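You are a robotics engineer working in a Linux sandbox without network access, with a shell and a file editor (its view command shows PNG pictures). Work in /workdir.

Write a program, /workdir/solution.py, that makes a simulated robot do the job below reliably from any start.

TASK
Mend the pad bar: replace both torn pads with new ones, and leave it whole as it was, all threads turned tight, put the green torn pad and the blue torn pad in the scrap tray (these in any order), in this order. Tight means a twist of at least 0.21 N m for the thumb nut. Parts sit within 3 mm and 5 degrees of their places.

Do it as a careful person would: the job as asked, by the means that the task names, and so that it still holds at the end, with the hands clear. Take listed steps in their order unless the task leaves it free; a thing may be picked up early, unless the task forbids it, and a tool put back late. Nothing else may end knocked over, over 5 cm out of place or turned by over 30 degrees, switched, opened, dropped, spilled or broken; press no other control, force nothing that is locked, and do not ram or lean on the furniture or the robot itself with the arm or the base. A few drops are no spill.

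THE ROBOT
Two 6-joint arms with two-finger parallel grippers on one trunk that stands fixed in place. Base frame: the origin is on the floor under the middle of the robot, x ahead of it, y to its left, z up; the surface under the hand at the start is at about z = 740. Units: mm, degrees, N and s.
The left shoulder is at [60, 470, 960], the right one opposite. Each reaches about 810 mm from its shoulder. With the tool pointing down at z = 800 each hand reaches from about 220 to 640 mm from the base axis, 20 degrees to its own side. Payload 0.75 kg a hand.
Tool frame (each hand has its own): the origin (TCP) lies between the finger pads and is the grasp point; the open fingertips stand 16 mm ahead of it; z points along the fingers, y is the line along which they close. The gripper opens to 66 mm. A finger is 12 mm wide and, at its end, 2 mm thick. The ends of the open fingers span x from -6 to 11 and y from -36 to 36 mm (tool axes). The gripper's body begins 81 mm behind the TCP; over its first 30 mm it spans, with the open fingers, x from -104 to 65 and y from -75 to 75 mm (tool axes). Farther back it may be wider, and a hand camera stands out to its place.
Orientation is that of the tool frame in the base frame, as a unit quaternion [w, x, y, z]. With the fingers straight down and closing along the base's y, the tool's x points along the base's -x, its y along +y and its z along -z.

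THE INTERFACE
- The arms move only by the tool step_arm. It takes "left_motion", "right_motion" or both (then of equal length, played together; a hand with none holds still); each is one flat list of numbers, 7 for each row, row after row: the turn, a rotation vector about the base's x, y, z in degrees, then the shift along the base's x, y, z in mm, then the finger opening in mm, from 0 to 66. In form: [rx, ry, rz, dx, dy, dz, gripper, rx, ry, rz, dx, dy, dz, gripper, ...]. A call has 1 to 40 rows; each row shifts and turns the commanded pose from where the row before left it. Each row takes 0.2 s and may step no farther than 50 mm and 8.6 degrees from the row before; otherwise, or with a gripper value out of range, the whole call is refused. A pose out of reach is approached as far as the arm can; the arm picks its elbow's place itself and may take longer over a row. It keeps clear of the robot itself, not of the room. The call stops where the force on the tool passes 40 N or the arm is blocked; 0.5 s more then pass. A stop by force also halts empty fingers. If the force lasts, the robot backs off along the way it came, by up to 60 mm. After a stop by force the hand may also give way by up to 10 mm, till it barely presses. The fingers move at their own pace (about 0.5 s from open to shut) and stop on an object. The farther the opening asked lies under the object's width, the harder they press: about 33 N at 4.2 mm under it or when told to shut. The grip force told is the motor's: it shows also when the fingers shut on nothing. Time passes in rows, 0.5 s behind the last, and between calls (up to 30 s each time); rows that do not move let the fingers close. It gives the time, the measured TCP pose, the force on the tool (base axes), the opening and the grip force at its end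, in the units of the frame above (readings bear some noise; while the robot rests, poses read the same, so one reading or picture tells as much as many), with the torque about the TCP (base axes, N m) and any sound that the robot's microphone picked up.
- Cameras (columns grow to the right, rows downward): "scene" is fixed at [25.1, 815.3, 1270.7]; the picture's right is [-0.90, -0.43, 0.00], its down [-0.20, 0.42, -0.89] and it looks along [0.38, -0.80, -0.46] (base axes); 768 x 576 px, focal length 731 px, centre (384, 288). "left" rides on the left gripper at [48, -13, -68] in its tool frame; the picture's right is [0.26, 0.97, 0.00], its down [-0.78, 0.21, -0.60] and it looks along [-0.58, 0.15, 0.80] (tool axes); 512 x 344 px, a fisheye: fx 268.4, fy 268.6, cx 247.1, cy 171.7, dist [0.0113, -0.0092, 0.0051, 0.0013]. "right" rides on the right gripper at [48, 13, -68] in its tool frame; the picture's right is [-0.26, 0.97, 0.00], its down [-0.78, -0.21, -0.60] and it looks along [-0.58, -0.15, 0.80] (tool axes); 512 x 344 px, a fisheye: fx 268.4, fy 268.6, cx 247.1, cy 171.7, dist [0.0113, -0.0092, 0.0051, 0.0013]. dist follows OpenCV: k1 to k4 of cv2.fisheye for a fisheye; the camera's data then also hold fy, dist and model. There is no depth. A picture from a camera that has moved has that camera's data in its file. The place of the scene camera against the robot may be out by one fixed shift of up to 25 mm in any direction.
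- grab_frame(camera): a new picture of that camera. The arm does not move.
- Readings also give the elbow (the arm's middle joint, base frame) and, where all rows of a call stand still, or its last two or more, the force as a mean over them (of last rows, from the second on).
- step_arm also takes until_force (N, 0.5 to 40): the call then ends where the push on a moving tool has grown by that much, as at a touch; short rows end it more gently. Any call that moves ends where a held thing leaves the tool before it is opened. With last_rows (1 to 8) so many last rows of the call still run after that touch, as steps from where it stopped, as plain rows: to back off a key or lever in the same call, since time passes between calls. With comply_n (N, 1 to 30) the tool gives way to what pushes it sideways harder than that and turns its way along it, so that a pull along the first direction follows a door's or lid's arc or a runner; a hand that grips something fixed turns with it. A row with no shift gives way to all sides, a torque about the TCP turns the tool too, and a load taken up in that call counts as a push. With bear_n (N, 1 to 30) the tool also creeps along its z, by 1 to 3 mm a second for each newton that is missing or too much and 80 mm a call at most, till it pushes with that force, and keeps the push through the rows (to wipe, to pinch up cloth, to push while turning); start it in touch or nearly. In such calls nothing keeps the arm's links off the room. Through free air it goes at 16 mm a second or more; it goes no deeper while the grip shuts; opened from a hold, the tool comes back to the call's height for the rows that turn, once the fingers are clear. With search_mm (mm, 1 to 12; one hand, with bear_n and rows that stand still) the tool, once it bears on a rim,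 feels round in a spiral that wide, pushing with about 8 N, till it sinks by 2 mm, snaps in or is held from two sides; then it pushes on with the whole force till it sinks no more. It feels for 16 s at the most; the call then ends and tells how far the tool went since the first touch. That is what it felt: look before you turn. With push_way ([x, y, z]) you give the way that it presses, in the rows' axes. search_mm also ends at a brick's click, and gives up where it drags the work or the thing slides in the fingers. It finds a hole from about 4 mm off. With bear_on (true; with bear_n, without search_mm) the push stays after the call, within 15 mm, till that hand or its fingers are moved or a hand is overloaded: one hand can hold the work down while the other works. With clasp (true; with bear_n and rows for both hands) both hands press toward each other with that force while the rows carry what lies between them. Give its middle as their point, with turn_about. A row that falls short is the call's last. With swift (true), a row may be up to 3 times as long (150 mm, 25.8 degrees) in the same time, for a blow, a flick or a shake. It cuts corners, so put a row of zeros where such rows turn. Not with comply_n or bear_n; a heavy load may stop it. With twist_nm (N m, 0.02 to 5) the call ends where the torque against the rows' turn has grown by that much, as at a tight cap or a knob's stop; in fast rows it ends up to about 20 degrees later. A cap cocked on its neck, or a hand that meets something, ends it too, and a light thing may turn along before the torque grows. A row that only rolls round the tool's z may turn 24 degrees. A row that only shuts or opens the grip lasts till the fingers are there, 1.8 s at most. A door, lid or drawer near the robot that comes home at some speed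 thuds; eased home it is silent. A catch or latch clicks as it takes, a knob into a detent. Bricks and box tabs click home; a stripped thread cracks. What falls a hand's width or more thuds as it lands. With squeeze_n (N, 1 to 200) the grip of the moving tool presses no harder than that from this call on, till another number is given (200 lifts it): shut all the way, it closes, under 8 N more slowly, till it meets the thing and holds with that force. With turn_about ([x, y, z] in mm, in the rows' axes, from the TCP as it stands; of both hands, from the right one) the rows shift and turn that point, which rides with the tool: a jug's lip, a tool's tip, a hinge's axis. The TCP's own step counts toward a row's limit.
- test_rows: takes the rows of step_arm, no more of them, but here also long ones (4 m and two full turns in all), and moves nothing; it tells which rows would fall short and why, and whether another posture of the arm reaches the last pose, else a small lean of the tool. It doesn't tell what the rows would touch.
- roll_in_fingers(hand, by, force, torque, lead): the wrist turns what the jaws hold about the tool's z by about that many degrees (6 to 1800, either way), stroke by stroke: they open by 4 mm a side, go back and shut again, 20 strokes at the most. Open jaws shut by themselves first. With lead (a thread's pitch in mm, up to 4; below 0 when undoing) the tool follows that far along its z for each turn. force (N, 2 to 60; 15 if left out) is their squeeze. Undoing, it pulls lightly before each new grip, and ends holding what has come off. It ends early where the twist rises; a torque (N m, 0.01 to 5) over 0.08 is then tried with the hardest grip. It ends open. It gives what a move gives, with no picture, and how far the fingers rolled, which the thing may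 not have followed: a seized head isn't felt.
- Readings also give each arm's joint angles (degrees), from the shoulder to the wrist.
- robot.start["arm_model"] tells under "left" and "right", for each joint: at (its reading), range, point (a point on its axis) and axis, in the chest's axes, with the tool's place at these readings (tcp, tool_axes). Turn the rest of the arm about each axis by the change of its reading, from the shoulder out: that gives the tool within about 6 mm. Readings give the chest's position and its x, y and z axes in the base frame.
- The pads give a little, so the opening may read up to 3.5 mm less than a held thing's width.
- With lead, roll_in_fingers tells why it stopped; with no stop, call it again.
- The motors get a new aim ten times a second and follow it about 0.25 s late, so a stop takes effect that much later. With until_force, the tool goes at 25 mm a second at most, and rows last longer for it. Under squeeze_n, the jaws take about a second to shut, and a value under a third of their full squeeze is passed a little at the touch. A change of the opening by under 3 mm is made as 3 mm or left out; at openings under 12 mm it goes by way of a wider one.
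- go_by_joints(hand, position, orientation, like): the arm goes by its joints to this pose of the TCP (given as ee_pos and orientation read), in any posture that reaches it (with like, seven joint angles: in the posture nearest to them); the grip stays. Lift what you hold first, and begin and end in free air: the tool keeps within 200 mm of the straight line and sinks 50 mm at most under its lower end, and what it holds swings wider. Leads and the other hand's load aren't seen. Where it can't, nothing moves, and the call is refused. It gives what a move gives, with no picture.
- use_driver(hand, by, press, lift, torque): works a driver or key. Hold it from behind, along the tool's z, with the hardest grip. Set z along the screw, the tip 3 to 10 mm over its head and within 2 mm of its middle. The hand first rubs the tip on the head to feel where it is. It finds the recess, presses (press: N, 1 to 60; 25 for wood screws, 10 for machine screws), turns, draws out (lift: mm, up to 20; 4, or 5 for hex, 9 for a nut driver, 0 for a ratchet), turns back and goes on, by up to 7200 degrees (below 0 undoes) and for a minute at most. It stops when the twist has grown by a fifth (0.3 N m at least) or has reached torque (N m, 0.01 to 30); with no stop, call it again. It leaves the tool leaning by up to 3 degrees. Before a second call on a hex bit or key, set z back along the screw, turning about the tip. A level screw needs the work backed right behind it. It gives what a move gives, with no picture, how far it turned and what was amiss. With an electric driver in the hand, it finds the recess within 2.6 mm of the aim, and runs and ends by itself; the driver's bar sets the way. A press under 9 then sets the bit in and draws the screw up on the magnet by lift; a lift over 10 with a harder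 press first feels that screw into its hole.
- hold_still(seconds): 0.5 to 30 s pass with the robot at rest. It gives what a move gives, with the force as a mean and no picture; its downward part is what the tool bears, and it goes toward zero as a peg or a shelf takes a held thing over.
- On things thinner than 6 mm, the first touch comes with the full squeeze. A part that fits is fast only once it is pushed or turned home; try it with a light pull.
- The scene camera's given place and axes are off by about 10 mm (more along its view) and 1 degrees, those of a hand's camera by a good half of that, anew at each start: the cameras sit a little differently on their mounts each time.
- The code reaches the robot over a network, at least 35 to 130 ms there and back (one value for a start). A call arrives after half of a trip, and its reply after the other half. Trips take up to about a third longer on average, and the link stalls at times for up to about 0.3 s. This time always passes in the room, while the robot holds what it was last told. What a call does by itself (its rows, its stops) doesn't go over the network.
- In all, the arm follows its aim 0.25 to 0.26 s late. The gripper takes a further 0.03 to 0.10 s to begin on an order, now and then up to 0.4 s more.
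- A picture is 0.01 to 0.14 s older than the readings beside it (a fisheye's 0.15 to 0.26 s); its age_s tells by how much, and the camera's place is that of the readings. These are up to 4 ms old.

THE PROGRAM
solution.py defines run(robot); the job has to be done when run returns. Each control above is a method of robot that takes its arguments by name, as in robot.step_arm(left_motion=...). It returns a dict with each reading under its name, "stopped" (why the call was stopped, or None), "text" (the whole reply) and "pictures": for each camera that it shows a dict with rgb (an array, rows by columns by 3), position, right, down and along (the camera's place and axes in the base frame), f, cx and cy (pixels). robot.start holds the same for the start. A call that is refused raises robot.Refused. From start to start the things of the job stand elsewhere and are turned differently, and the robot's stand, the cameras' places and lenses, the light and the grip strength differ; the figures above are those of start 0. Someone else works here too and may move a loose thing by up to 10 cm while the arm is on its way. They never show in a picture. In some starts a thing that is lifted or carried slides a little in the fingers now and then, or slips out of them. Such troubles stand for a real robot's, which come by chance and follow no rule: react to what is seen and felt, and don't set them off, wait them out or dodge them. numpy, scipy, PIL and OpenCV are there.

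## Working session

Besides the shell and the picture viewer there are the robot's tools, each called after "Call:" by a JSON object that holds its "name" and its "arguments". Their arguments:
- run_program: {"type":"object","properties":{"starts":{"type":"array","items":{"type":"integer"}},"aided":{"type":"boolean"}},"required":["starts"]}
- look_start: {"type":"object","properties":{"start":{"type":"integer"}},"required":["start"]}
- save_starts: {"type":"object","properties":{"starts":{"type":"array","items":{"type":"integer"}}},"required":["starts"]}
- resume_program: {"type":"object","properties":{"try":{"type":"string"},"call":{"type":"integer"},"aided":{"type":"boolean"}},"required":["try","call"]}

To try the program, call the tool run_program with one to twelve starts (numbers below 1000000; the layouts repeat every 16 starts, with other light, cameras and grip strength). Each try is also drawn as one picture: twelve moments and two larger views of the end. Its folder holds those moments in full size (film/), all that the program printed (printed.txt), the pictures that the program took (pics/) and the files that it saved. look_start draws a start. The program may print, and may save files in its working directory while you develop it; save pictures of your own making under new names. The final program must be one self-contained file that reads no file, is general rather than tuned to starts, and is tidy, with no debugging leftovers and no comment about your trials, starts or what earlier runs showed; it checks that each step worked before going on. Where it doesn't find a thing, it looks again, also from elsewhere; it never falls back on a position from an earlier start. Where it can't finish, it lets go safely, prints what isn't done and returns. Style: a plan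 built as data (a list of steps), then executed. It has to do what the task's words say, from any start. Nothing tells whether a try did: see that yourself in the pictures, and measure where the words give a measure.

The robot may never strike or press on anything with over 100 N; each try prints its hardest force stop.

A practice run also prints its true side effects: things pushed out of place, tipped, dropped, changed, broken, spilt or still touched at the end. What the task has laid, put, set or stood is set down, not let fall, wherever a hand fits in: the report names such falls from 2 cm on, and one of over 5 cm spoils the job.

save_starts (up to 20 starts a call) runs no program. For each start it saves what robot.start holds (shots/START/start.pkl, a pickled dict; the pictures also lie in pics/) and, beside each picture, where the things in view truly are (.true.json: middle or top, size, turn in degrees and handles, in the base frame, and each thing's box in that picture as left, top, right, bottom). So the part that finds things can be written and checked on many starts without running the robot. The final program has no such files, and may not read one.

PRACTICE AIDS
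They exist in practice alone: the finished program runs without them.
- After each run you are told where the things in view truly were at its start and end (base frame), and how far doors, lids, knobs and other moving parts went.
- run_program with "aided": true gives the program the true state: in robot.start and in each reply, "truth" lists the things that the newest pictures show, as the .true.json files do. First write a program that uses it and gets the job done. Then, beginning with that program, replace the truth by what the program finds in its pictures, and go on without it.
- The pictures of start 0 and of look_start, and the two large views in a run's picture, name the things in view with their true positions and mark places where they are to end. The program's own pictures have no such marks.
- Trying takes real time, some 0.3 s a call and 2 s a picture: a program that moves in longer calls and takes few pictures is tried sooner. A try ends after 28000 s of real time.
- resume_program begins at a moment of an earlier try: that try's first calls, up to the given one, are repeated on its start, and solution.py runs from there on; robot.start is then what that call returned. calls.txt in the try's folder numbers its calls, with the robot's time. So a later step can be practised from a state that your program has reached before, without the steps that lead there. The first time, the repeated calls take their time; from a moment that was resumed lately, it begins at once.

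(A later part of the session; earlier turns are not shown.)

```bash
cd /workdir; cat dev/p4_bench.py
```

```text
# ---------------------------------------------------------------- what is where, and what can be reached

AREA = np.array([(150, -550), (850, 700)])  # the part of the table that is searched
CELL = 5
LEANS = (0, -8, 8, -14, 14, -20, 20, -26, 26, -32)
SLANT = 42  # the most that a hand slants, to right a thing that has fallen


def upward(hand):
    """The steepest way along which open fingers come and go."""
    way = Z - hand[:3, 1] * hand[2, 1]
    return way / norm(way)


def effort(arm, hands, rise):
    """How unwelcome these poses are to an arm, which is least exact stretched out, folded up or twisted."""
    spans = hands[..., :3, 3] - HAND * hands[..., :3, 2] - arm.shoulder
    far, near = np.maximum(norm(spans, axis=-1), norm(spans + Z * rise, axis=-1)), norm(spans[..., :2], axis=-1)
    twisted = wrap(heading(hands[..., :3, 1]) - 90 - heading(spans))
    cost = (np.maximum(far - 500, 0) / 55) ** 2 + (np.maximum(320 - near, 0) / 55) ** 2 + (twisted / 130) ** 2
    elbow = np.arccos(np.minimum(norm(spans, axis=-1) / 610, 1)) - np.arctan2(spans[..., 2], near)
    forearm = spans * (1, 1, 0) * (np.cos(elbow) / near)[..., None] - Z * np.sin(elbow)[..., None]
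    wrist = np.degrees(np.arccos(np.clip((forearm * hands[..., :3, 2]).sum(-1), -1, 1)))
    cost += (np.maximum(45 - wrist, 0) / 8) ** 2 + (np.maximum(STAND[0] + 90 - hands[..., 0, 3], 0) / 25) ** 2
    return np.where((far < REACH[1] - 1) & (near > REACH[0] + 1) & (abs(twisted) < 166), cost, np.inf)


def cheapest(costs, count=None):
    """The indices of the finite costs, the lowest first."""
    order = np.argsort(costs, axis=None)[:count]
    return zip(*np.unravel_index(order[np.isfinite(costs.flat[order])], costs.shape))


def cover(clouds):
    """A chart of the table that marks the cells under each cloud of points."""
    chart = np.zeros((AREA[1] - AREA[0]) // CELL, np.uint8)
    for points in clouds:
        cells = np.rint((points[:, :2] - AREA[0]) / CELL).astype(np.int32)
        cv2.fillConvexPoly(chart, cv2.convexHull(cells[:, ::-1]), 1)
    return chart


def footprints(things):
    return cover(apply(thing.T, thing.kind.points) for thing in things)


def lookup(chart, points):
    cells = np.rint((points - AREA[0]) / CELL).astype(int).clip(0, np.subtract(chart.shape, 1))
    return chart[cells[..., 0], cells[..., 1]]


class Bench:
    """The things on the table: finding them in pictures, and choosing grasps and places for them."""

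    def __init__(self, arms):
        self.arms = arms
        self.things = all_things()
        self.bar = self.things["bar"]
        self.floor = None  # the cells of the table on which nothing unknown stands
        self.kept = 0      # those that the small parts leave free for the plate
        self.whim = 0      # how much chance goes into the choice of a grasp, so that one that has failed is not repeated
        self.rng = np.random.default_rng(0)

    def standing(self, *left_out):
        left_out += tuple(arm.load for arm in self.arms)
        return [thing for thing in self.things.values() if thing.place != LOST and thing not in left_out]

    def bodies(self, *left_out):
        return [body for thing in self.standing(*left_out) for body in thing.bodies()]

    def seat(self, thing):
        return shift(z=min(thing.undone / TURNS, 1) * THREAD) @ self.bar.T @ thing.seat

    def room(self, points, *left_out):
        """How far the points keep from the table, the robot's stand and the berths of the things."""
        return min([points[:, 2].min() - TABLE_Z, np.maximum(points[:, 0] - AREA[0, 0], points[:, 2] - STAND[1] + 30).min()]
                   + [clearance(points, thing.bodies()) - thing.kind.berth for thing in self.standing(*left_out)])

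    # ---- finding

    def landmarks(self, view):
        """The bodies whose places are sure, and all others."""
        firm = [thing for thing in self.standing() if thing.firm]
        return [body for thing in firm for body in thing.bodies()], self.bodies(*firm) + view.held()

    def localise(self, view, *options):
        """Corrects the arm that took the picture by the parts of the bar that it shows."""
        return view.arm.localise(view, *self.landmarks(view), *options)

    def flex(self, view):
        """The motion from where a hand is read to where the bar shows it. In contact, an arm bends beyond its motors."""
        fit = fit_bodies([view], *self.landmarks(view), view.hand[:3, 3], [3, 3, 3, 1, 1, 1], (20, 10, 5, 3, 3))
        self.note("flex", self.bar, 0, fit)
        if fit.found < 30 or fit.share < .3:
            raise Trouble("the bar is not to be seen")
        return inv(fit.D)

    def align(self, views):
        """Ties an arm, however wrong it may be so far, to the whole bar; gives how many of the pictures showed that."""
        def sight(view):
            return search([view.update().expect([])], BASE.marks, *AREA, TABLE_Z, range(-45, 46, 3), 4)

        count = 0
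        for view in sorted(views, key=lambda view: -sight(view)[1]):
            T, score = sight(view)
            if score > .45 and self.bar.T is None:
                for thing in self.things.values():
                    if thing.seat is not None and not thing.name.startswith("new"):
                        thing.T, thing.place, thing.firm = T @ thing.seat, IN_BAR, True
            if score > .45 and view.arm.doubt is DOUBT:
                view.arm.realign(self.bar.T @ inv(T))
                T = self.bar.T
            guesses = [self.bar.T @ inv(T)] * int(score > .45) + [np.eye(4)] * (view.arm.doubt is not DOUBT)
            count += any(self.localise(view, (15, 15, 10, 5, 3, 3), guess) for guess in guesses)
        return count

    def recentre(self):
        """Moves all that is reckoned so that the shoulders lie as near as can be to their given places."""
        given, found = np.array([(arm.points[1], arm.shoulder) for arm in self.arms]).transpose(1, 0, 2) * (1, 1, 0)
        D = shift(*given.mean(0)) @ yawed(heading(given[0] - given[1]) - heading(found[0] - found[1])) @ shift(*-found.mean(0))
        for arm in self.arms:
            arm.realign(D)
        for thing in self.standing():
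            thing.T = D @ thing.T

    def sight(self, thing, views, low, high):
        """The pose between low and high in which a thing that stands on the table suits the pictures best, and its score."""
        kind = thing.kind
        taken = footprints([other for other in self.standing(thing) if kind.radius < other.kind.radius * 1.1])
        return search([view.update().expect(self.bodies(thing)) for view in views], kind.marks, low, high, TABLE_Z,
                      kind.yaws(np.degrees(kind.grain / kind.radius)), kind.grain, lambda cells: 1 - lookup(taken, cells))

    def find(self, thing, views, within=None):
        """Finds a thing that stands on the table, anywhere or within so far of where it was."""
        kind = thing.kind
        T, score = self.sight(thing, views, *(AREA if within is None else (thing.T[:2, 3] - within, thing.T[:2, 3] + within)))
        prior = [2 * kind.grain, 2 * kind.grain, 2, .5, .5, 3 * np.degrees(kind.grain / kind.radius)]
        fit = fit_bodies(views, thing.bodies(T), self.bodies(thing) + views[0].held(), T[:3, 3], prior, (8, 5, 3, 3))
        self.note("find", thing, score, fit)
        if score < .45 or fit.found < 15 or fit.share < .3:
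            return False
        self.stand(thing, fit.D @ T)
        return True

    def stand(self, thing, T):
        """Takes it that a thing stands on the table at about T. What is in the tray goes with it."""
        T = level(T if thing.T is None else thing.kind.nearest(T, thing.T), TABLE_Z)
        for other in self.standing() if thing.kind is TRAY else ():
            if other.place == IN_TRAY:
                other.T = T @ inv(thing.T) @ other.T
        thing.put(T, ON_TABLE)

    def judge(self, thing, T):
        """Takes it that a thing lies at T, and sets down what sort of place that is."""
        if thing.kind is TRAY or tilt(T) < 5 and T[2, 3] < TABLE_Z + 4 and not self.in_tray(T):
            return self.stand(thing, T)
        off = gap(thing.kind.nearest(self.bar.T @ thing.seat, T), T)
        turn = tilt(T) if thing.kind is NUT else norm(off[3:])
        if norm(off[:2]) < 5 and turn < 2 + 300 / thing.kind.radius and abs(off[2]) < thing.kind.entry + 10:
            return thing.put(T, IN_BAR)
        scrapped = thing.name.startswith("torn") and self.in_tray(T) and T[2, 3] < TABLE_Z + 35
        thing.put(T, IN_TRAY if scrapped else ASTRAY)

    def blots(self, thing, views, low, high):
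        """Upright poses at the three spots of the table that speak most for the thing's colours."""
        cells, skin = plane(low, high, 3), thing.kind.skin(self.rng)
        points = np.insert(cells, 2, TABLE_Z + thing.kind.height / 2, axis=2).reshape(-1, 3)
        tally = sum(votes(view, points, skin, partial(lookup, self.floor)).max(0) for view in views)
        tally = cv2.GaussianBlur(np.maximum(tally, 0).reshape(cells.shape[:2]), (0, 0), thing.kind.grain).ravel()
        for _ in range(3):
            spot = points[tally.argmax()]
            tally[norm(points - spot, axis=1) < 40] = -1
            yield shift(*spot[:2], TABLE_Z)

    def guesses(self, thing, views, low, high):
        """Poses in which the thing's colours suit the pictures: a few each upright, upside down and turned anyhow."""
        kind, rng = thing.kind, self.rng
        low, high = np.r_[low, TABLE_Z - 4], np.r_[high, TABLE_Z + STUD_TOP + kind.radius / 2 + 10]
        step = np.cbrt(np.prod(high - low) / 5e5)
        cells = np.stack(np.meshgrid(*(np.arange(a, b, step) for a, b in zip(low, high)), indexing="ij"), -1)
        shape, cells, skin, middle = cells.shape[:3], cells.reshape(-1, 3), kind.skin(rng), Z * kind.height / 2
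        tallies = sum(votes(view, cells, skin, partial(lookup, self.floor)) for view in views) / len(views)
        tallies[:, cells[:, 2] < TABLE_Z - step / 2] = -1
        odds, size = np.maximum(tallies.max(0), 1e-3).astype(float) ** 4, kind.cloud[-1] - middle

        def score(poses):
            total = -poses[:, 2, 3] / 500
            for tally, points in zip(tallies, skin.values()):
                at = np.rint(((points - middle) @ poses[:, :3, :3].transpose(0, 2, 1) + poses[:, None, :3, 3] - low) / step)
                total += tally[np.ravel_multi_index(np.moveaxis(at.astype(int), -1, 0), shape, mode="clip")].mean(1) / len(skin)
            return total

        for parts, tipping in (((0, 0, 1, 1), 0), ((1, 1, 0, 0), 0), ((1, 1, 1, 1), 1)):
            poses = np.tile(np.eye(4), (12000, 1, 1))
            poses[:, :3, :3] = Rotation.from_quat(rng.normal(size=(len(poses), 4)) * parts).as_matrix()
            poses[:, :3, 3] = rng.choice(cells, len(poses), p=odds / odds.sum())
            turns = np.array([tipping, tipping, 1]) / np.sqrt(size @ size - size ** 2)
            poses = climb(score, poses[np.argsort(-score(poses))[:200]], turns, rng) @ shift(*-middle)
            for _ in range(3 + tipping):
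                for T in poses[:1]:
                    yield kind.nearest(T, thing.T)
                    poses = poses[[norm(gap(T, kind.nearest(other, T)) / np.repeat([5, 15], 3)) > 1 for other in poses]]

    def can_rest(self, thing, T):
        """Whether a thing can lie at T: not in the table or another thing, not in the air, and a spacer not on its rim."""
        kind, points = thing.kind, apply(T, thing.kind.points)
        low = points[:, 2].min() - TABLE_Z
        if min(low, clearance(points, self.bodies(thing))) < -4.5:
            return False
        propped = clearance(apply(T, kind.cloud), self.bodies(thing, self.things["leaflet"])) < 5
        return propped or low < 4.5 and not (kind is SPACER and 12 < tilt(T) < 78)

    def rank(self, thing, views, poses):
        """Poses near these at which the thing can lie, one for each place, with how well the pictures show them; the best first."""
        kind, finds, others = thing.kind, [], self.bodies(thing) + views[0].held()
        for T in poses:
            turn, flat = 3 + 150 / kind.radius, np.isclose(tilt(T), (0, 180, *kind.tips), atol=.1).any()
            prior = [3, 3, 3, 1, 1, turn] if flat else [3, 3, 3, turn, turn, turn]
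            fit = fit_bodies(views, thing.bodies(T), others, apply(T, Z * kind.height / 2), prior, (6, 4, 3, 3))
            self.note("  guess", thing, tilt(T), fit)
            if fit.found >= 15 and fit.share > .4 and self.can_rest(thing, fit.D @ T):
                finds.append((fit.found * fit.share ** 2 * (1.3 if flat else 1), kind.nearest(fit.D @ T, thing.T)))
        finds.sort(key=lambda find: -find[0])
        return [(merit, T) for i, (merit, T) in enumerate(finds) if all(norm(gap(T, U)[:3]) > 35 for _, U in finds[:i])]

    def discover(self, thing, views, within=None):
        """The ranked poses of a thing that may lie anyhow and on anything, from pictures taken from several sides."""
        if len(views) < 2:
            return []
        kind, views = thing.kind, [view.update().expect(self.bodies(thing)) for view in views]
        low, high = AREA if within is None else thing.middle[:2] + np.c_[list(BOTH)] * (within + kind.radius)
        low = np.array([min(max(low[0], STAND[0]), high[0] - 20), low[1]])
        poses = [thing.T, self.sight(thing, views, low, high)[0]]
        if kind.grips:
            poses += [*self.blots(thing, views, low, high), *self.guesses(thing, views, low, high)]
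        return self.rank(thing, views, poses + [lie for T in poses[:6] for lie in kind.tipped(T)])

    def refit(self, thing, view, T, spread, axes=np.eye(3)):
        """The pose near T at which a picture shows the thing, or None. The spread is given along these axes."""
        axes = np.kron(np.eye(2), axes)
        prior = axes @ np.diag(np.square(spread)) @ axes.T
        starts = [T @ yawed(yaw) for yaw in ((0, 15, -15, 30) if thing.kind is NUT else [0])]
        pivot = apply(T, Z * thing.kind.pinch[2])
        spans = (20, 12, 6, 3, 3) if view.arm.load else (10, 5, 3, 3)
        hold = view.arm.hold if view.arm.load is thing else None
        others = self.bodies(thing) + (view.held() if hold is None else [])
        fit, T = max(((fit_bodies([view], thing.bodies(start, hold), others, pivot, prior, spans), start)
                      for start in starts), key=lambda pair: pair[0].share)
        self.note("refit", thing, 0, fit)
        return fit.D @ T if fit.found >= 12 and fit.share > .45 else None

    def note(self, *what):
        pass

    def map_floor(self, views):
        like, shown = layer([view.update().expect([]) for view in views], plane(*AREA, CELL), TABLE_Z, "table")
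        seen = ((like * shown).max(0) > .5).astype(np.uint8)
        known = cv2.dilate(footprints(self.standing()), np.ones((9, 9)))
        self.floor = cv2.morphologyEx(seen | known, cv2.MORPH_CLOSE, np.ones((3, 3)))
        self.floor[[0, -1]] = self.floor[:, [0, -1]] = 0

    def vacant(self, view, thing, T):
        """Whether a picture shows bare table round a place for the thing. What is not bare is taken off the map."""
        near = cv2.dilate(cover([apply(T, thing.kind.points)]), np.ones((7, 7))) > 0
        u, shown = view.expect([]).shows(np.c_[plane(*AREA, CELL)[near], np.full(near.sum(), TABLE_Z)])
        covered = shown & (cast(view, self.bodies(), u)[0] < 0) & (view.suits(u, COLOUR["table"]) < .1)
        self.note("vacant", thing, float(covered.sum()), None)
        if covered.sum() > 12:
            self.floor[near] &= ~covered
        return covered.sum() <= 12

    # ---- choosing

    def rise(self, thing, T):
        """How far a thing has to be lifted straight up from T to be free."""
        return 10 + (thing.kind.entry if T[2, 3] > TABLE_Z + BASE_TOP - 5 else 0)

    def opening(self, thing, T):
        """How far the fingers open round a thing at T: in the tray, no farther than needed."""
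        return thing.kind.width[1] + 5 if self.in_tray(T) else thing.kind.opening

    def allows(self, arm, thing, T, G):
        """Whether the hand fits round the thing at T in the grasp G, and can come and go."""
        hands = [shift(z=z) @ T @ G for z in (0, self.rise(thing, T))]
        points = np.vstack([hand_points(hand, self.opening(thing, T)) for hand in hands])
        return self.room(points, thing) > 0 and all(arm.posture(hand) is not None for hand in hands)

    def ways(self, thing, poses, start=None):
        """(cost, arm, grasp, pose) for each grasp that suits the thing at one of the poses and at start, cheapest first."""
        grasps, leans = zip(*((thing.kind.grasp(yaw, lean), lean) for yaw, lean in product(thing.kind.grips, LEANS)))
        grasps = np.array(grasps)[:, None]
        costs = np.abs(leans)[:, None] / 7
        for ends in [poses] if start is None else [poses, [start]]:
            costs = costs + [effort(arm, np.array(ends) @ grasps, self.rise(thing, ends[0])) for arm in self.arms]
        costs, wanted = costs + self.rng.uniform(0, self.whim, (*costs.shape[:2], 1)), {}
        for a, g, i in cheapest(costs):
            arm, G = self.arms[a], grasps[g, 0]
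            if (a, g) not in wanted:
                wanted[a, g] = start is None or self.allows(arm, thing, start, G)
            if wanted[a, g] and self.allows(arm, thing, poses[i], G):
                wanted[a, g] = False
                yield costs[a, g, i], arm, G, poses[i]

    def onward(self, thing, goals):
        """The best ways to take a thing to one of the goals, wherever it may come from."""
        return [way[:3] for way in islice(self.ways(thing, goals), 12)]

    def spot(self, arm, thing, G, onward):
        """The cost and pose of a free place for the thing in the grasp G, where one of the onward ways can take it up."""
        kind = thing.kind
        taken = footprints(self.standing(thing)) | (self.kept if kind in (NUT, SPACER) else 0)
        space = cv2.distanceTransform(self.floor & ~taken, cv2.DIST_L2, 5) * CELL
        cells, turns = plane(*AREA, 3 * CELL).reshape(-1, 2), np.arange(-180, 180, 15)
        spots = np.repeat([[yawed(heading(thing.T[:3, 0]) + turn)] for turn in turns], len(cells), 1)
        spots[..., :2, 3], spots[..., 2, 3] = cells, TABLE_Z
        sole = kind.cloud[kind.cloud[:, 2] == 0]
        margin = np.array([lookup(space, cells[:, None] + sole @ T[:2, :3].T).min(1) for T in spots[:, 0]])
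        costs = np.where(margin < 15, np.inf, (np.maximum(50 - margin, 0) / 17) ** 2) + effort(arm, spots @ G, 10) / 2
        costs += (norm(cells - thing.T[:2, 3], axis=1) + abs(turns[:, None]) * (1 + kind.radius / 60)) / (150 - kind.radius / 2)
        costs += self.rng.uniform(0, self.whim, len(cells))
        far = {hand: norm(cells - hand.shoulder[:2], axis=1) for hand in self.arms}
        # Where both hands reach is kept free for passing things over.
        shared = np.clip(REACH[1] + 90 + kind.radius / 2 - far[self.arms[1 - self.arms.index(arm)]], 0, 120) / 25
        costs = costs + [cost + effort(taker, spots @ grasp, 10) / 2 + (np.maximum(far[taker] - 520, 0) / 35) ** 2
                         + shared * (taker is arm) for cost, taker, grasp in onward]
        for leeway, fine in ((12, 0), (3, 4)):
            for way, turn, cell in cheapest(costs, 600):
                if all(self.allows(hand, thing, shift(*off) @ spots[turn, cell], grasp)
                       for off, (hand, grasp) in product(ring(leeway, 0, 4), [(arm, G), onward[way][1:]])):
                    return costs[way, turn, cell] + fine, spots[turn, cell]
        return np.inf, None

    def route(self, thing, goals):
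        """The arm, grasp and end of the thing's next move toward one of the goals; with none, to any free place."""
        for _, *way in self.ways(thing, goals, thing.T) if goals else ():
            return way
        onward, best = self.onward(thing, goals) if goals else [], (np.inf,)
        for count, (cost, arm, G, _) in enumerate(self.ways(thing, [thing.T]) if onward or not goals else ()):
            if cost + 1 + count > best[0]:
                break
            more, spot = self.spot(arm, thing, G, onward or [(0, arm, G)])
            if cost + more < best[0]:
                best = cost + more, arm, G, spot
        if best[0] == np.inf:
            thing.place = ASTRAY if thing.place == ON_TABLE else thing.place
            raise Trouble(f"no hand can move the {thing.name}")
        return best[1:]

    def rescue(self, thing):
        """The arm and grasp for a thing that lies astray. The plate can also be taken by a web between its holes."""
        kind = thing.kind
        yaws, ys = ((0, 90, 180, 270), (0, -64, 64)) if kind is PLATE else (kind.grips, [0])
        grasps = np.array([shift(y=y) @ kind.grasp(yaw, lean) for y, yaw, lean in product(ys, yaws, range(-180, 180, 10))])
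        hands = thing.T @ grasps
        hands[:, 2, 3] += [np.clip(TABLE_Z - hand_points(hand, kind.opening)[:, 2].min(), 0, 6) for hand in hands]
        slant, against = (np.degrees(np.arccos(np.clip(-T[:, 2, 2], -1, 1))) for T in (hands, grasps))
        costs = np.where(slant > SLANT, np.inf, slant / 12 + against / 30 + np.maximum(against - SLANT, 0) / 8)
        costs += abs(hands[:, 2, 1]) * 6 + (abs(grasps[:, 1, 3]) / 25 + abs(grasps[:, 1, 1]) if kind is PLATE else 0)
        costs = costs + [effort(arm, hands, 30) + self.rng.uniform(0, self.whim, len(hands)) for arm in self.arms]
        best = (np.inf,)
        for a, g in cheapest(costs, 150):
            arm, way = self.arms[a], [shift(*upward(hands[g]) * far) @ hands[g] for far in (0, 12, 25)]
            points = np.vstack([hand_points(hand, kind.opening) for hand in way])
            room = min(self.room(points, thing), clearance(points, thing.bodies()) - 1)
            cost = costs[a, g] + max(3 - room, 0)
            if room > -4 and cost < best[0] and all(arm.posture(hand) is not None for hand in way):
                best = cost, arm, inv(thing.T) @ hands[g]
        if best[0] == np.inf:
            thing.place = LOST
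            raise Trouble(f"no hand gets at the {thing.name}")
        return best[1:]

    def landing(self, arm):
        """A free pose on the table for an arm's load, tipped only where the hand cannot slant enough to right it."""
        thing, G = arm.load, inv(arm.hold)
        axis, against = np.cross(Z, G[:3, 2]), 180 - tilt(G)
        for slant, onward in product((SLANT, 30, 15), (self.onward(thing, self.seats(thing)), [])):
            lie = pose(rot(axis / (norm(axis) + 1e-9) * max(against - slant, 0)))
            lie = shift(z=-apply(lie, thing.kind.points)[:, 2].min()) @ lie
            grasp = shift(z=max(1 - hand_points(lie @ G, thing.kind.opening)[:, 2].min(), 0)) @ lie @ G
            spot = self.spot(arm, thing, grasp, onward or [(0, arm, grasp)])[1]
            if spot is not None:
                return spot @ lie
        raise Trouble(f"there is no place for the {thing.name}")

    def keep_place(self, thing):
        """Chooses a place for the thing, and keeps small parts off that and off the way there."""
        ends = thing.T, self.route(thing, [])[2]
        self.kept = cover([np.vstack([apply(T, thing.kind.points) for T in ends])])

    def seats(self, thing):
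        """The thing's seat, at each turn at which it fits there. The plate keeps its way round."""
        step = {PLATE.period: 360, 0: 30}.get(thing.kind.period, thing.kind.period if thing.kind is not NUT else 30)
        return [self.seat(thing) @ yawed(yaw) for yaw in range(0, 360, step)]

    def tray_places(self, thing):
        """Free poses in the tray, as low as a hand gets there; in an empty tray, they leave room for another pad."""
        tray = self.things["tray"]
        inside = [other for other in self.standing(thing, tray) if other.place == IN_TRAY]
        bodies = [body for other in inside + [tray] for body in other.bodies()]
        places = [tray.T @ shift(x, y, TRAY_FLOOR) @ yawed(yaw) for x, y, yaw in
                  product(range(-44, 45, 11), range(-22, 23, 11), range(0, 90, 15)) if inside or abs(x) > 30]
        sides = thing.kind.cloud[thing.kind.cloud[:, 2] > 5]
        places = [T @ yawed(yaw) for T in places if clearance(apply(T, sides), bodies) > 7 for yaw in range(0, 360, 90)]
        for height in (0, 8, 16, 24):
            goals = [shift(z=height) @ T for T in places]
            if goals and next(self.ways(thing, goals), None):
                return goals
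        raise Trouble(f"no hand gets the {thing.name} into the tray")

    def in_tray(self, T):
        return (abs((inv(self.things["tray"].T) @ T)[:2, 3]) < (66, 41)).all()

    def sweep(self, nut):
        """How to turn a nut on its stud: the arm, its lean, and the lowest yaw and the width of a stroke."""
        seat, best = self.bar.T @ nut.seat, (np.inf,)
        for lean, arm in product([lean for lean in LEANS if lean <= 0], self.arms):
            middle = heading(seat[:3, 3] - arm.shoulder)
            at = shift(*seat[:3, 3])
            for arc in (300, 240, 180, 120, 60) if lean == 0 else (120, 60):
                grasps = [NUT.grasp(middle + turn, lean) for turn in np.linspace(-arc / 2 - 5, arc / 2 + 5, arc // 20 + 1)]
                cost = effort(arm, at @ grasps, 15).max() - (arc / 260) ** 2 + abs(lean) / 5 + 60 / arc
                if cost < best[0] and all(self.allows(arm, nut, at, G) for G in grasps):
                    best = cost, arm, lean, middle - arc / 2, arc
        if best[0] == np.inf:
            raise Trouble(f"no hand can turn the {nut.name}")
        return best[1:]
```

```bash
cd /workdir; sed -n 1,300p dev/p5_job.py
```

```text
# ---------------------------------------------------------------- the work

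REST = np.array([9, -8, 132, 0, 70, 8.0])
LOOKOUTS = np.array([(5, -14, 118, 0, 61, 0), (15, -9, 112, 0, 87, 0), (30, -1, 104, 0, 68, 0),
                     (50, -5, 108, 0, 87, 0), (68, 21, 72, 0, 96, 0), (52, 21, 73, 0, 81, 0)], float)
# How far a way rises, how far it draws back toward the robot, and at what share of its length.
DETOURS = sorted(product(range(0, 240, 15), range(0, 241, 40), (.5, .2, .8)), key=lambda way: way[0] + way[1] / 2)
DETOURS = [way for way in DETOURS if way[1] or way[2] == .5]
# N m as the wrist reads it, its own friction included: at a tight nut, and on average while the fingers slip round it.
TIGHT, SLIPPING = .55, .4
SHUT = 3.0  # fingers that read less than this hold nothing
SURE = 27   # the merit of a find that is no chance likeness
ATTEMPTS = 8


class Job:
    """The steps of the plan. Each one raises Trouble unless it has worked, and can then be tried again."""

    def __init__(self, robot):
        self.arms = [Arm(robot, side) for side in ("left", "right")]
        self.bench = Bench(self.arms)
        self.things = self.bench.things
        self.out = []    # the arms that are not at rest
        self.sweeps = 0  # how often the whole table has been looked over

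    def note(self, *what):
        pass

    # ---- getting about

    def travel(self, arm, end):
        """Takes an arm through free air to a posture, over or round whatever stands in the way."""
        def room(postures):
            return self.bench.room(np.vstack([arm.extent(arm.true_pose(q)) for q in postures]))

        def moved(q, **by):
            return None if q is None else arm.solve(arm.within_reach(shift(**by) @ arm.true_pose(q)), q)

        if end is not REST:
            self.retire(*(other for other in self.arms if other is not arm))
            self.out = [arm]
        wanted = min(room([arm.q]), room([end]), 14) - 2
        climb = arm.true_pose(end)[2, 3] - arm.p[2]
        for rise, back, share in DETOURS:
            first, last = moved(arm.q, z=rise + max(climb, 0)), moved(end, z=rise + max(-climb, 0))
            if first is None or last is None:
                continue
            middle = [moved(first + (last - first) * share, x=-back)] if back else []
            stops, path = [arm.q, first, *middle, last, end], []
            if any(q is None for q in stops) or room(stops) < wanted:
                continue
            for a, b, pace in zip(stops, stops[1:], [25, 35] + [35] * len(middle) + [18]):
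                step = gap(arm.forward(a), arm.forward(b))
                rows = int(max(norm(step[:3]) / pace, abs(b - a).max() / 7) + .97)
                path += list(np.linspace(a, b, rows + 1)[1:]) + [b] * (rows > 0)
            if not path or room(path) > wanted:
                arm.follow(path + [end])
                return arm.settle()
        raise NoWay(f"the {arm.side} arm has no free way")

    def retire(self, *arms):
        for arm in arms:
            if arm in self.out:
                self.travel(arm, REST)
                self.out.remove(arm)

    def hover(self, arm, hand, height):
        """Goes to a free pose about so high over the hand's pose."""
        for z in range(int(height), 260, 10):
            T = arm.within_reach(shift(z=z) @ hand)
            q = arm.posture(T)
            if q is not None and self.bench.room(arm.extent(T)) > 4:
                return self.travel(arm, q)
        raise NoWay(f"the {arm.side} hand finds no room over {hand[:3, 3].round()}")

    def lift(self, arm, by, pace=10.0):
        arm.move(arm.within_reach(shift(z=by) @ arm.T), pace, free=False)

    # ---- looking

    def check_hold(self, arm, view):
        """Measures how the load sits in the fingers; gives whether the picture showed that."""
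        thing, axes = arm.load, yawed(heading(view.hand[:3, 1]) - 90)[:3, :3]
        spread = np.array([.8, .6, 3, 1.5, 1.5 if thing.kind is SPACER else 4, 10 if thing.kind is NUT else 3])
        for wider in (1, 4):
            T = self.bench.refit(thing, view, view.hand @ arm.caught, spread * wider, axes)
            if T is not None:
                arm.hold = inv(view.hand) @ T
                self.note("hold", thing.name, gap(arm.caught, arm.hold))
                if abs(gap(arm.caught, arm.hold)).max() > 3:
                    arm.caught = arm.hold
                return True
            if thing.kind is SPACER:
                break
        self.note("UNSEEN", thing.name)
        return False

    def look(self, arm):
        """Takes a picture in free air, and learns from it where the hand is and how its load sits in it."""
        view = arm.look()
        if arm.load:
            self.check_hold(arm, view)
        self.bench.localise(view)
        return view

    def gauge(self, arm):
        """The pose of a load that may be touching the bar."""
        view = arm.look()
        self.check_hold(arm, view)
        return self.bench.flex(view) @ view.hand @ arm.hold

    def sweep(self, arm):
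        """Pictures of the table from an arm's lookouts, which lie a little differently each time."""
        swing, roll = ((0, 0), (7, 30), (3, -30))[self.sweeps // len(self.arms) % 3]
        self.sweeps += 1
        views = []
        for posture in LOOKOUTS + (swing, 0, 0, 0, 0, roll):
            self.travel(arm, posture)
            views.append(arm.look())
        return views

    def peer(self, arm, point, height, turn, back=0.0):
        """Looks at a point from above and from so far back, with the hand turned so far from straight ahead."""
        self.hover(arm, shift(*point) @ yawed(heading(point - arm.shoulder) + turn) @ pose(DOWN, -X * back), height)
        return self.look(arm)

    def nearest_arm(self, thing):
        return min(self.arms, key=lambda arm: abs(norm(thing.middle - arm.shoulder) - 400))

    def circle(self, thing, height):
        """Pictures of a thing's place from three sides, as far as there is room for them."""
        views, point = [], np.r_[thing.middle[:2], TABLE_Z]
        for turn in (-85, 0, 85):
            with suppress(NoWay):
                views.append(self.peer(self.nearest_arm(thing), point, height, turn, height * .45))
        return views

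    def locate(self, thing, view):
        """Finds a thing that was left standing on the table in a picture of its place."""
        if not (self.bench.find(thing, [view], 25) or self.bench.find(thing, [view], 140)):
            thing.put(thing.T, LOST)
            raise Trouble(f"the {thing.name} is not where it was")
        for _, T in self.bench.rank(thing, [view], [thing.T, *SPACER.tipped(thing.T)]) if thing.kind is SPACER else ():
            if tilt(T) > 45:
                thing.put(T, LOST)
                raise Trouble(f"the {thing.name} has fallen over")

    def feel(self, spacer):
        """Feels whether a lost spacer has dropped round its stud, where it hardly shows."""
        last = spacer.T
        spacer.put(self.bench.seat(spacer), IN_BAR)
        try:
            arm, G, _ = self.bench.route(spacer, [])
            self.hover(arm, spacer.T @ G, 50)
            self.look(arm)
            self.descend(arm, spacer, spacer.T @ G)
            self.pinch(arm, spacer, spacer.T @ G)
            self.release(arm, spacer)
        except Trouble:
            spacer.put(last, LOST)
            self.let_go()

    def leads(self, thing):
        """Where a lost thing may be: first round where it was, then anywhere."""
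        yield from self.bench.discover(thing, self.circle(thing, 190), 150)[:2]
        yield from self.bench.discover(thing, [view for arm in self.arms for view in self.sweep(arm)])[:3]

    def hunt(self, thing):
        """Has a close look at each place where a lost thing may be, till one leaves no doubt."""
        last, best = thing.T, (0, None)
        for _, lead in self.leads(thing):
            thing.put(lead, ASTRAY)
            try:
                best = max([best, *self.bench.discover(thing, self.circle(thing, 110), 25)], key=lambda find: find[0])
            finally:
                thing.put(last, LOST)
            if best[0] > SURE:
                break
        if best[1] is None:
            raise Trouble(f"the {thing.name} is nowhere to be seen")
        self.bench.judge(thing, best[1])
        self.note("FOUND", thing.name, thing.place, best[1][:3, 3], tilt(best[1]), best[0])

    def check_seat(self, thing, view):
        """Measures a part in the bar; gives whether it sits as it should.

        A spacer mirrors the plate and hardly shows, but it cannot be at its seat other than round its stud.
        """
        kind, seat = thing.kind, self.bench.seat(thing)
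        spread = [1.5, 1.5, 3, 2, 2, 10 if kind is NUT else 1.5]
        T = thing.T if kind is SPACER else self.bench.refit(thing, view, thing.T, spread)
        if T is None:
            thing.put(thing.T, LOST)
            raise Trouble(f"the {thing.name} is not in the bar")
        off = T[:3, 3] - seat[:3, 3]
        self.note("seat", thing.name, off, tilt(T))
        seated = norm(off[:2]) < 2 and off[2] < 2.2 and tilt(T) < 1 + 60 / kind.radius
        thing.put(level(T, seat[2, 3]) if seated else T, IN_BAR)
        thing.firm = seated and kind not in (NUT, SPACER)
        return seated

    def survey(self):
        """Calibrates each hand's camera, ties each arm to the bar and finds all loose things."""
        views, self.out, self.bench.floor = [], list(self.arms), None
        self.retire(*self.arms)
        for thing in self.things.values():
            thing.put(None, LOST)
        for arm in self.arms:
            arm.errors, arm.doubt = np.zeros_like(arm.errors), DOUBT
        for arm in self.arms:
            for posture in LOOKOUTS[[2, 1, 3, 4]]:
                self.travel(arm, posture)
                if arm.calibrate_camera():
                    break
            else:
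                raise Trouble(f"the {arm.side} camera does not see its fingers")
            own = self.sweep(arm)
            if self.bench.align(own) < 2:
                raise Trouble(f"the {arm.side} camera does not find the bar")
            views += own
            if not self.bench.find(self.things["leaflet"], views):
                raise Trouble("the leaflet is nowhere to be seen")
            for y, height, turn in ((0, 190, 0), (60, 140, 70), (-60, 140, -70)):
                views.append(self.peer(arm, apply(self.bench.bar.T, (0, y + 40 * arm.outward, 0)), height, turn))
        self.bench.recentre()
        for name in ("tray", "new green pad", "new blue pad"):
            if not self.bench.find(self.things[name], views):
                views += [view for arm in self.arms for view in self.sweep(arm)]
                if not self.bench.find(self.things[name], views):
                    raise Trouble(f"the {name} is nowhere to be seen")
        self.bench.map_floor(views)
        self.bench.keep_place(self.things["plate"])

    # ---- taking and putting

    def descend(self, arm, thing, hand):
        """Brings the open fingers down round the thing."""
        kind = thing.kind
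        far = 30 if thing.place == ASTRAY else min(kind.height - kind.pinch[2], 18) + 20 - kind.pinch[1]
        arm.grip(self.bench.opening(thing, thing.T))
        arm.approach(shift(*upward(hand) * far) @ hand, 2)
        arm.move(hand, 4, free=False)
        arm.approach(hand, 1.5, 3, 4)
        if norm(arm.p - hand[:3, 3]) > (6 if thing.place == ASTRAY else 4):
            raise Trouble(f"the fingers do not get round the {thing.name}")

    def pinch(self, arm, thing, hand):
        """Closes the fingers, which are about at the hand's pose, on the thing."""
        arm.hold = arm.caught = shift(y=-(inv(arm.T) @ hand)[1, 3]) @ inv(arm.T) @ thing.T
        arm.grip(0)
        arm.pinched = arm.width
        low, high = (SHUT, OPEN) if thing.place == ASTRAY else thing.kind.width
        if not low < arm.width < high:
            thing.put(thing.T, thing.place if thing.place == IN_BAR else LOST)
            raise Trouble(f"the fingers did not close on the {thing.name}")

    def take(self, thing, goals):
        """Picks a thing up; gives the arm and where it is to take it, which is one of the goals or on the way to them."""
        for _ in range(5):
            arm, G, end = self.bench.route(thing, goals(thing))
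            was = thing.T
            self.hover(arm, was @ G, 50)
            (self.check_seat if thing.place == IN_BAR else self.locate)(thing, self.look(arm))
            moved = gap(was, thing.T)
            if norm(moved[:3]) < 8 and norm(moved[3:]) < 6:
                break
        else:
            raise Trouble(f"the {thing.name} does not stay where it is seen")
        self.descend(arm, thing, thing.T @ G)
        self.note("take", thing.name, arm.side, gap(thing.T @ G, arm.T))
        self.pinch(arm, thing, thing.T @ G)
        if not self.pull(arm, thing):
            raise Trouble(f"the {thing.name} is stuck")
        return arm, end

    def pull(self, arm, thing):
        """Lifts what the fingers have closed on straight up, till it is free; lowers it again if it sticks."""
        start, rise = arm.T, self.bench.rise(thing, thing.T)
        arm.load, thing.firm = thing, False
        for height in {PLATE: (14, rise), NUT: (rise,)}.get(thing.kind, ()) if thing.place == IN_BAR else ():
            arm.move(shift(z=height) @ start, 3, free=False)
            T = self.gauge(arm)
            self.note("pull", height, gap(thing.T, T))
            if T[2, 3] - thing.T[2, 3] < height - 9 or tilt(T) > tilt(thing.T) + 2 + 150 / thing.kind.radius:
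                arm.move(shift(z=-2) @ start, 3, free=False)
                arm.load = None
                return False
        if arm.p[2] < start[2, 3] + rise - 4:
            arm.move(shift(z=rise) @ start, 4, free=False)
        self.lift(arm, 15)
        self.look(arm)
        return True

    def hoist(self, arm):
        """Lifts the load slowly over the studs, whatever it has been caught on."""
        for _ in range(2):
            self.lift(arm, max(TABLE_Z + STUD_TOP + 15 - arm.bottom(), 3), 4)
            self.look(arm)

    def right(self, thing):
```

```bash
cd /workdir; sed -n 300,600p dev/p5_job.py; cat dev/p6_run.py dev/p0_doc.py
```

```text
    def right(self, thing):
        """Picks up a thing that lies astray, and sets it down at a free place."""
        arm, G = self.bench.rescue(thing)
        self.hover(arm, thing.T @ G, 60)
        T = self.bench.refit(thing, self.look(arm), thing.T, [2, 2, 1.5, 2, 2, 2])
        try:
            if T is None:
                raise Trouble(f"the {thing.name} is not where it was")
            thing.T = T
            self.descend(arm, thing, T @ G)
        except Trouble:
            thing.place = LOST
            raise
        self.note("right", thing.name, arm.side, G[:3, 3], rotvec(G[:3, :3] @ DOWN), 180 - tilt(T @ G), gap(T @ G, arm.T))
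        self.pinch(arm, thing, T @ G)
        arm.load = thing
        self.hoist(arm)
        self.park(arm)

    def release(self, arm, thing):
        arm.load = None
        arm.grip(self.bench.opening(thing, thing.T))
        arm.move(shift(*upward(arm.T) * 15) @ arm.T, 5, free=False)
        self.lift(arm, 35)

    def set_down(self, arm, goal, place):
        thing, hand = arm.load, goal @ inv(arm.hold)
        arm.approach(shift(z=8) @ hand, 2.5)
        arm.move(shift(z=-2.5) @ hand, 2.5, free=False)
        self.note("down", thing.name, gap(hand, arm.T), arm.force)
        if arm.p[2] - hand[2, 3] > 12:
            raise Trouble(f"the {thing.name} does not get down to its place")
        thing.put(goal, place)
        self.release(arm, thing)

    def park(self, arm, spot=None):
        """Sets the load down on the table, at a free place if none is given. One that is left tipped has to be sought."""
        thing, spot = arm.load, self.bench.landing(arm) if spot is None else spot
        self.hover(arm, spot @ inv(arm.hold), 45)
        if not self.bench.vacant(self.look(arm), thing, spot):
            raise Trouble(f"something stands where the {thing.name} was to go")
        self.set_down(arm, spot, ON_TABLE if tilt(spot) < 10 else LOST)
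        if thing.place == ON_TABLE:
            self.locate(thing, self.look(arm))

    def bring(self, thing, goals):
        """Picks a thing up in a grasp that reaches one of the goals, passing it over the table if need be."""
        for _ in range(4):
            arm, end = self.take(thing, goals)
            if end[2, 3] > TABLE_Z:
                return arm, end
            self.park(arm, end)
        raise Trouble(f"the {thing.name} cannot be brought any nearer")

    def insert(self, arm, goal):
        """Lowers the load into its seat, lifting it and aiming anew whenever it lands on a rim."""
        thing, entry, drift = arm.load, arm.load.kind.entry, np.zeros(3)
        self.hover(arm, goal @ inv(arm.hold), max(entry + 15, 40))
        for attempt in range(12):
            self.look(arm)
            aim = shift(*rot(Z * 137.5 * attempt) @ X * thing.kind.play * np.sqrt(attempt) / 2) @ goal
            hand = shift(*-drift) @ aim @ inv(arm.hold)
            slack = thing.kind.slack + min(attempt / 7, 1)
            arm.approach(shift(z=entry + 3.5) @ hand, .7, 4)
            before = gap(hand, arm.T)
            for height in (entry - 8, -4) if entry > 8 else (-4,):
                arm.move(shift(z=height) @ hand, 2 if arm.p[2] > hand[2, 3] + entry - 2 else 4, free=False)
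                T = self.gauge(arm)
                self.note("insert", thing.name, before[:3], gap(hand, arm.T)[:3], gap(goal, T))
                off = (T - goal)[:3, 3]
                if off[2] > max(height + 4.5, slack) or norm(off[:2]) > 4 or tilt(T) > 1 + 130 / thing.kind.radius:
                    break
            else:
                thing.put(shift(*goal[:3, 3]) @ yawed(heading(T[:3, 0])), IN_BAR)
                return self.release(arm, thing)
            drift[:2] = np.clip(drift + .3 * (T - aim)[:3, 3], -1.5, 1.5)[:2]
            arm.move(shift(z=entry + 12) @ hand, 4, free=False)
        raise Trouble(f"the {thing.name} does not go in")

    # ---- nuts

    def strokes(self, nut, way):
        """Grips a nut on its stud again and again; the way is 1 to undo it and -1 to do it up.

        Each time it yields the arm, a function that turns the nut by so many degrees, and the most that it may turn.
        """
        arm, lean, low, arc = self.bench.sweep(nut)
        first, last = (low, low + arc)[::way]

        def hand(yaw):
            return shift(*self.bench.seat(nut)[:3, 3] - Z) @ NUT.grasp(yaw, lean)

        def swing(by):
            nonlocal yaw
            if lean:
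                steps = np.linspace(yaw, yaw + by, int(abs(by) / 7.5) + 2)[1:]
                arm.follow(arm.postures([hand(step) for step in steps]), free=False)
            else:
                arm.roll(by)
            yaw += by

        def turn(by):
            swing(way * by)
            nut.undone = max(nut.undone + way * by, 0)
            nut.T = shift(*self.bench.seat(nut)[:3, 3]) @ yawed(yaw - 30)

        self.hover(arm, hand(first + way * 30), 45)
        self.check_seat(nut, self.look(arm))
        yaw = first + way * (way * (heading(nut.T[:3, 0]) + 30 - first) % 60)
        self.descend(arm, nut, hand(yaw))
        for _ in range(int(2 * TURNS / arc)):
            nut.T = shift(*self.bench.seat(nut)[:3, 3]) @ yawed(yaw - 30)
            self.pinch(arm, nut, hand(yaw))
            yield arm, turn, abs(last - yaw)
            arm.grip(NUT.opening)
            swing(first - yaw)
            arm.approach(hand(yaw), 2, 2)
        raise Trouble(f"the {nut.name} turns and turns")

    def unscrew(self, nut):
        for arm, turn, arc in self.strokes(nut, 1) if nut.place == IN_BAR else ():
            turn(arc)
            self.note("undo", nut.undone, arm.width, arm.p - self.bench.seat(nut)[:3, 3], arm.torque)
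            if nut.undone > FREE and self.pull(arm, nut):
                return self.park(arm)

    def screw(self, nut, short=0):
        """Does a nut up till it is tight, or till it is so many degrees short of that.

        It is tight once it has stopped two strokes, or the fingers have kept slipping round it.
        """
        if nut.place != IN_BAR:
            self.fit(nut)
        stops = slips = 0
        for arm, turn, arc in self.strokes(nut, -1):
            torques = [0.0] * 6
            while arc > 1 and torques[-1] < TIGHT and np.mean(torques[-6:]) < SLIPPING and (nut.undone > short or not short):
                step = min(6 if torques[-1] > .3 else 20, arc)
                turn(step)
                arc -= step
                torques.append(arm.torque)
            stops, slips = stops + (torques[-1] >= TIGHT), slips + (np.mean(torques[-6:]) >= SLIPPING)
            tight = stops >= 2 or slips >= 8
            self.note("screw", nut.undone, arm.width, arm.p - self.bench.seat(nut)[:3, 3], np.array(torques[6:][-12:]))
            if tight or short and nut.undone <= short:
                break
        nut.undone *= not tight
        self.release(arm, nut)
        if not self.check_seat(nut, self.look(arm)):
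            nut.undone += (nut.T - self.bench.seat(nut))[2, 3] / THREAD * TURNS
            raise Trouble(f"the {nut.name} has not gone down")

    # ---- the steps

    def remove(self, thing):
        if thing.place == IN_BAR:
            self.park(*self.take(thing, lambda _: []))

    def fit(self, thing):
        """Puts a part into the bar, unless it sits there already. The plate only goes on over four seated pads."""
        if thing.place == IN_BAR:
            if thing.firm or self.check_seat(thing, self.peer(self.nearest_arm(thing), thing.middle, 80, 0, 20)):
                return
        if thing.kind is PLATE:
            self.remove(thing)
            for name in ("new green pad", "red pad", "white pad", "new blue pad"):
                self.fit(self.things[name])
        thing.undone = TURNS if thing.kind is NUT else 0
        arm, end = self.bring(thing, self.bench.seats)
        self.insert(arm, end)
        if not self.check_seat(thing, self.look(arm)):
            raise Trouble(f"the {thing.name} does not sit right")

    def start(self, nut):
        """One nut alone, done up tight, would lever the plate's other end up."""
        self.screw(nut, short=TURNS / 3)

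    def scrap(self, thing):
        if thing.place == IN_TRAY:
            return
        tray = self.things["tray"]
        arm, goal = self.bring(thing, self.bench.tray_places)
        self.hover(arm, goal @ inv(arm.hold), 45)
        T = self.bench.refit(tray, self.look(arm), tray.T, [5, 5, 1, .3, .3, 2])
        self.note("tray", T is not None and gap(tray.T, T))
        if T is None or norm(gap(tray.T, T)) > 15:
            tray.place = LOST
            raise Trouble("the tray is not where it was")
        self.set_down(arm, shift(*(T @ inv(tray.T) @ goal)[:2, 3], goal[2, 3]) @ pose(goal[:3, :3]), IN_TRAY)
        T = self.bench.refit(thing, self.look(arm), level(thing.T, TABLE_Z + TRAY_FLOOR), [4, 4, 3, 2, 2, 5])
        if T is None or not self.bench.in_tray(T):
            thing.place = LOST
            raise Trouble(f"the {thing.name} is not in the tray")
        thing.T = T

    def let_go(self):
        """Sets down what a hand holds. An empty hand, or one whose load is caught fast, opens and rises clear."""
        for arm in self.out:
            arm.rest()
            thing = arm.load
            if thing and arm.width > .6 * arm.pinched:
                try:
                    self.hoist(arm)
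                except Stopped:
                    pass
                else:
                    self.park(arm)
                    continue
            if thing:
                thing.put(arm.T @ arm.hold, LOST)
                arm.load = None
            arm.grip(min(max(arm.opening, arm.width + 10), OPEN))
            self.lift(arm, 40, 5)
            arm.grip(OPEN)

    def recover(self):
        """Frees the hands, finds what is lost and rights what lies astray."""
        self.let_go()
        if self.bench.floor is None:
            return
        if self.things["plate"].place == LOST:
            for thing in self.things.values():
                thing.firm &= thing.kind is BASE
        for thing, _ in product(self.things.values(), range(4)):
            if thing.place == LOST and thing.kind is SPACER and norm((thing.T - self.bench.seat(thing))[:2, 3]) < 30:
                self.feel(thing)
            if thing.place == LOST:
                self.hunt(thing)
            if thing.place == ASTRAY:
                self.right(thing)
        for thing in self.things.values():
            if thing.place in (LOST, ASTRAY):
                raise Trouble(f"the {thing.name} does not stand up")

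    def withdraw(self):
        self.retire(*self.arms)


PLAN = [
    ("survey",),
    ("unscrew", "left nut"), ("remove", "left spacer"), ("unscrew", "right nut"), ("remove", "right spacer"),
    ("remove", "plate"),
    ("remove", "torn green pad"), ("remove", "torn blue pad"),
    ("fit", "new blue pad"), ("fit", "new green pad"),
    ("fit", "plate"), ("fit", "left spacer"), ("fit", "right spacer"),
    ("fit", "right nut"), ("start", "right nut"), ("fit", "left nut"), ("screw", "left nut"), ("screw", "right nut"),
    ("screw", "left nut"),
    ("scrap", "torn green pad"), ("scrap", "torn blue pad"),
    ("withdraw",),
]


def perform(job, step):
    """Does a step, putting things right and trying again where it fails; gives whether it was done."""
    action, *names = step
    for attempt in range(ATTEMPTS):
        job.bench.whim = attempt * .7
        try:
            if attempt:
                job.recover()
            getattr(job, action)(*[job.things[name] for name in names])
            return True
        except Trouble as trouble:
            print(f"{' '.join(step)}: {trouble}")
            job.note("TROUBLE", trouble)
    return False


def run(robot):
    job = Job(robot)
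    for done, step in enumerate(PLAN):
        if not perform(job, step):
            for action in (job.let_go, job.let_go, job.withdraw):
                with suppress(Trouble):
                    action()
            print("Not done:", ", ".join(" ".join(left) for left in PLAN[done:]))
            return
    print("The pad bar is mended and the torn pads are in the scrap tray.")
"""Mends the pad bar: takes it apart, replaces the two torn pads, puts it together tight and scraps the torn pads.

The arms are soft and their readings are off by millimetres and degrees, so all is measured with the hand cameras:
models of the things are fitted to the edges in each picture, and the bar, which is fixed to the table, is the
landmark by which each arm's errors are learnt. The plan is the list PLAN at the end of the file.
"""
```

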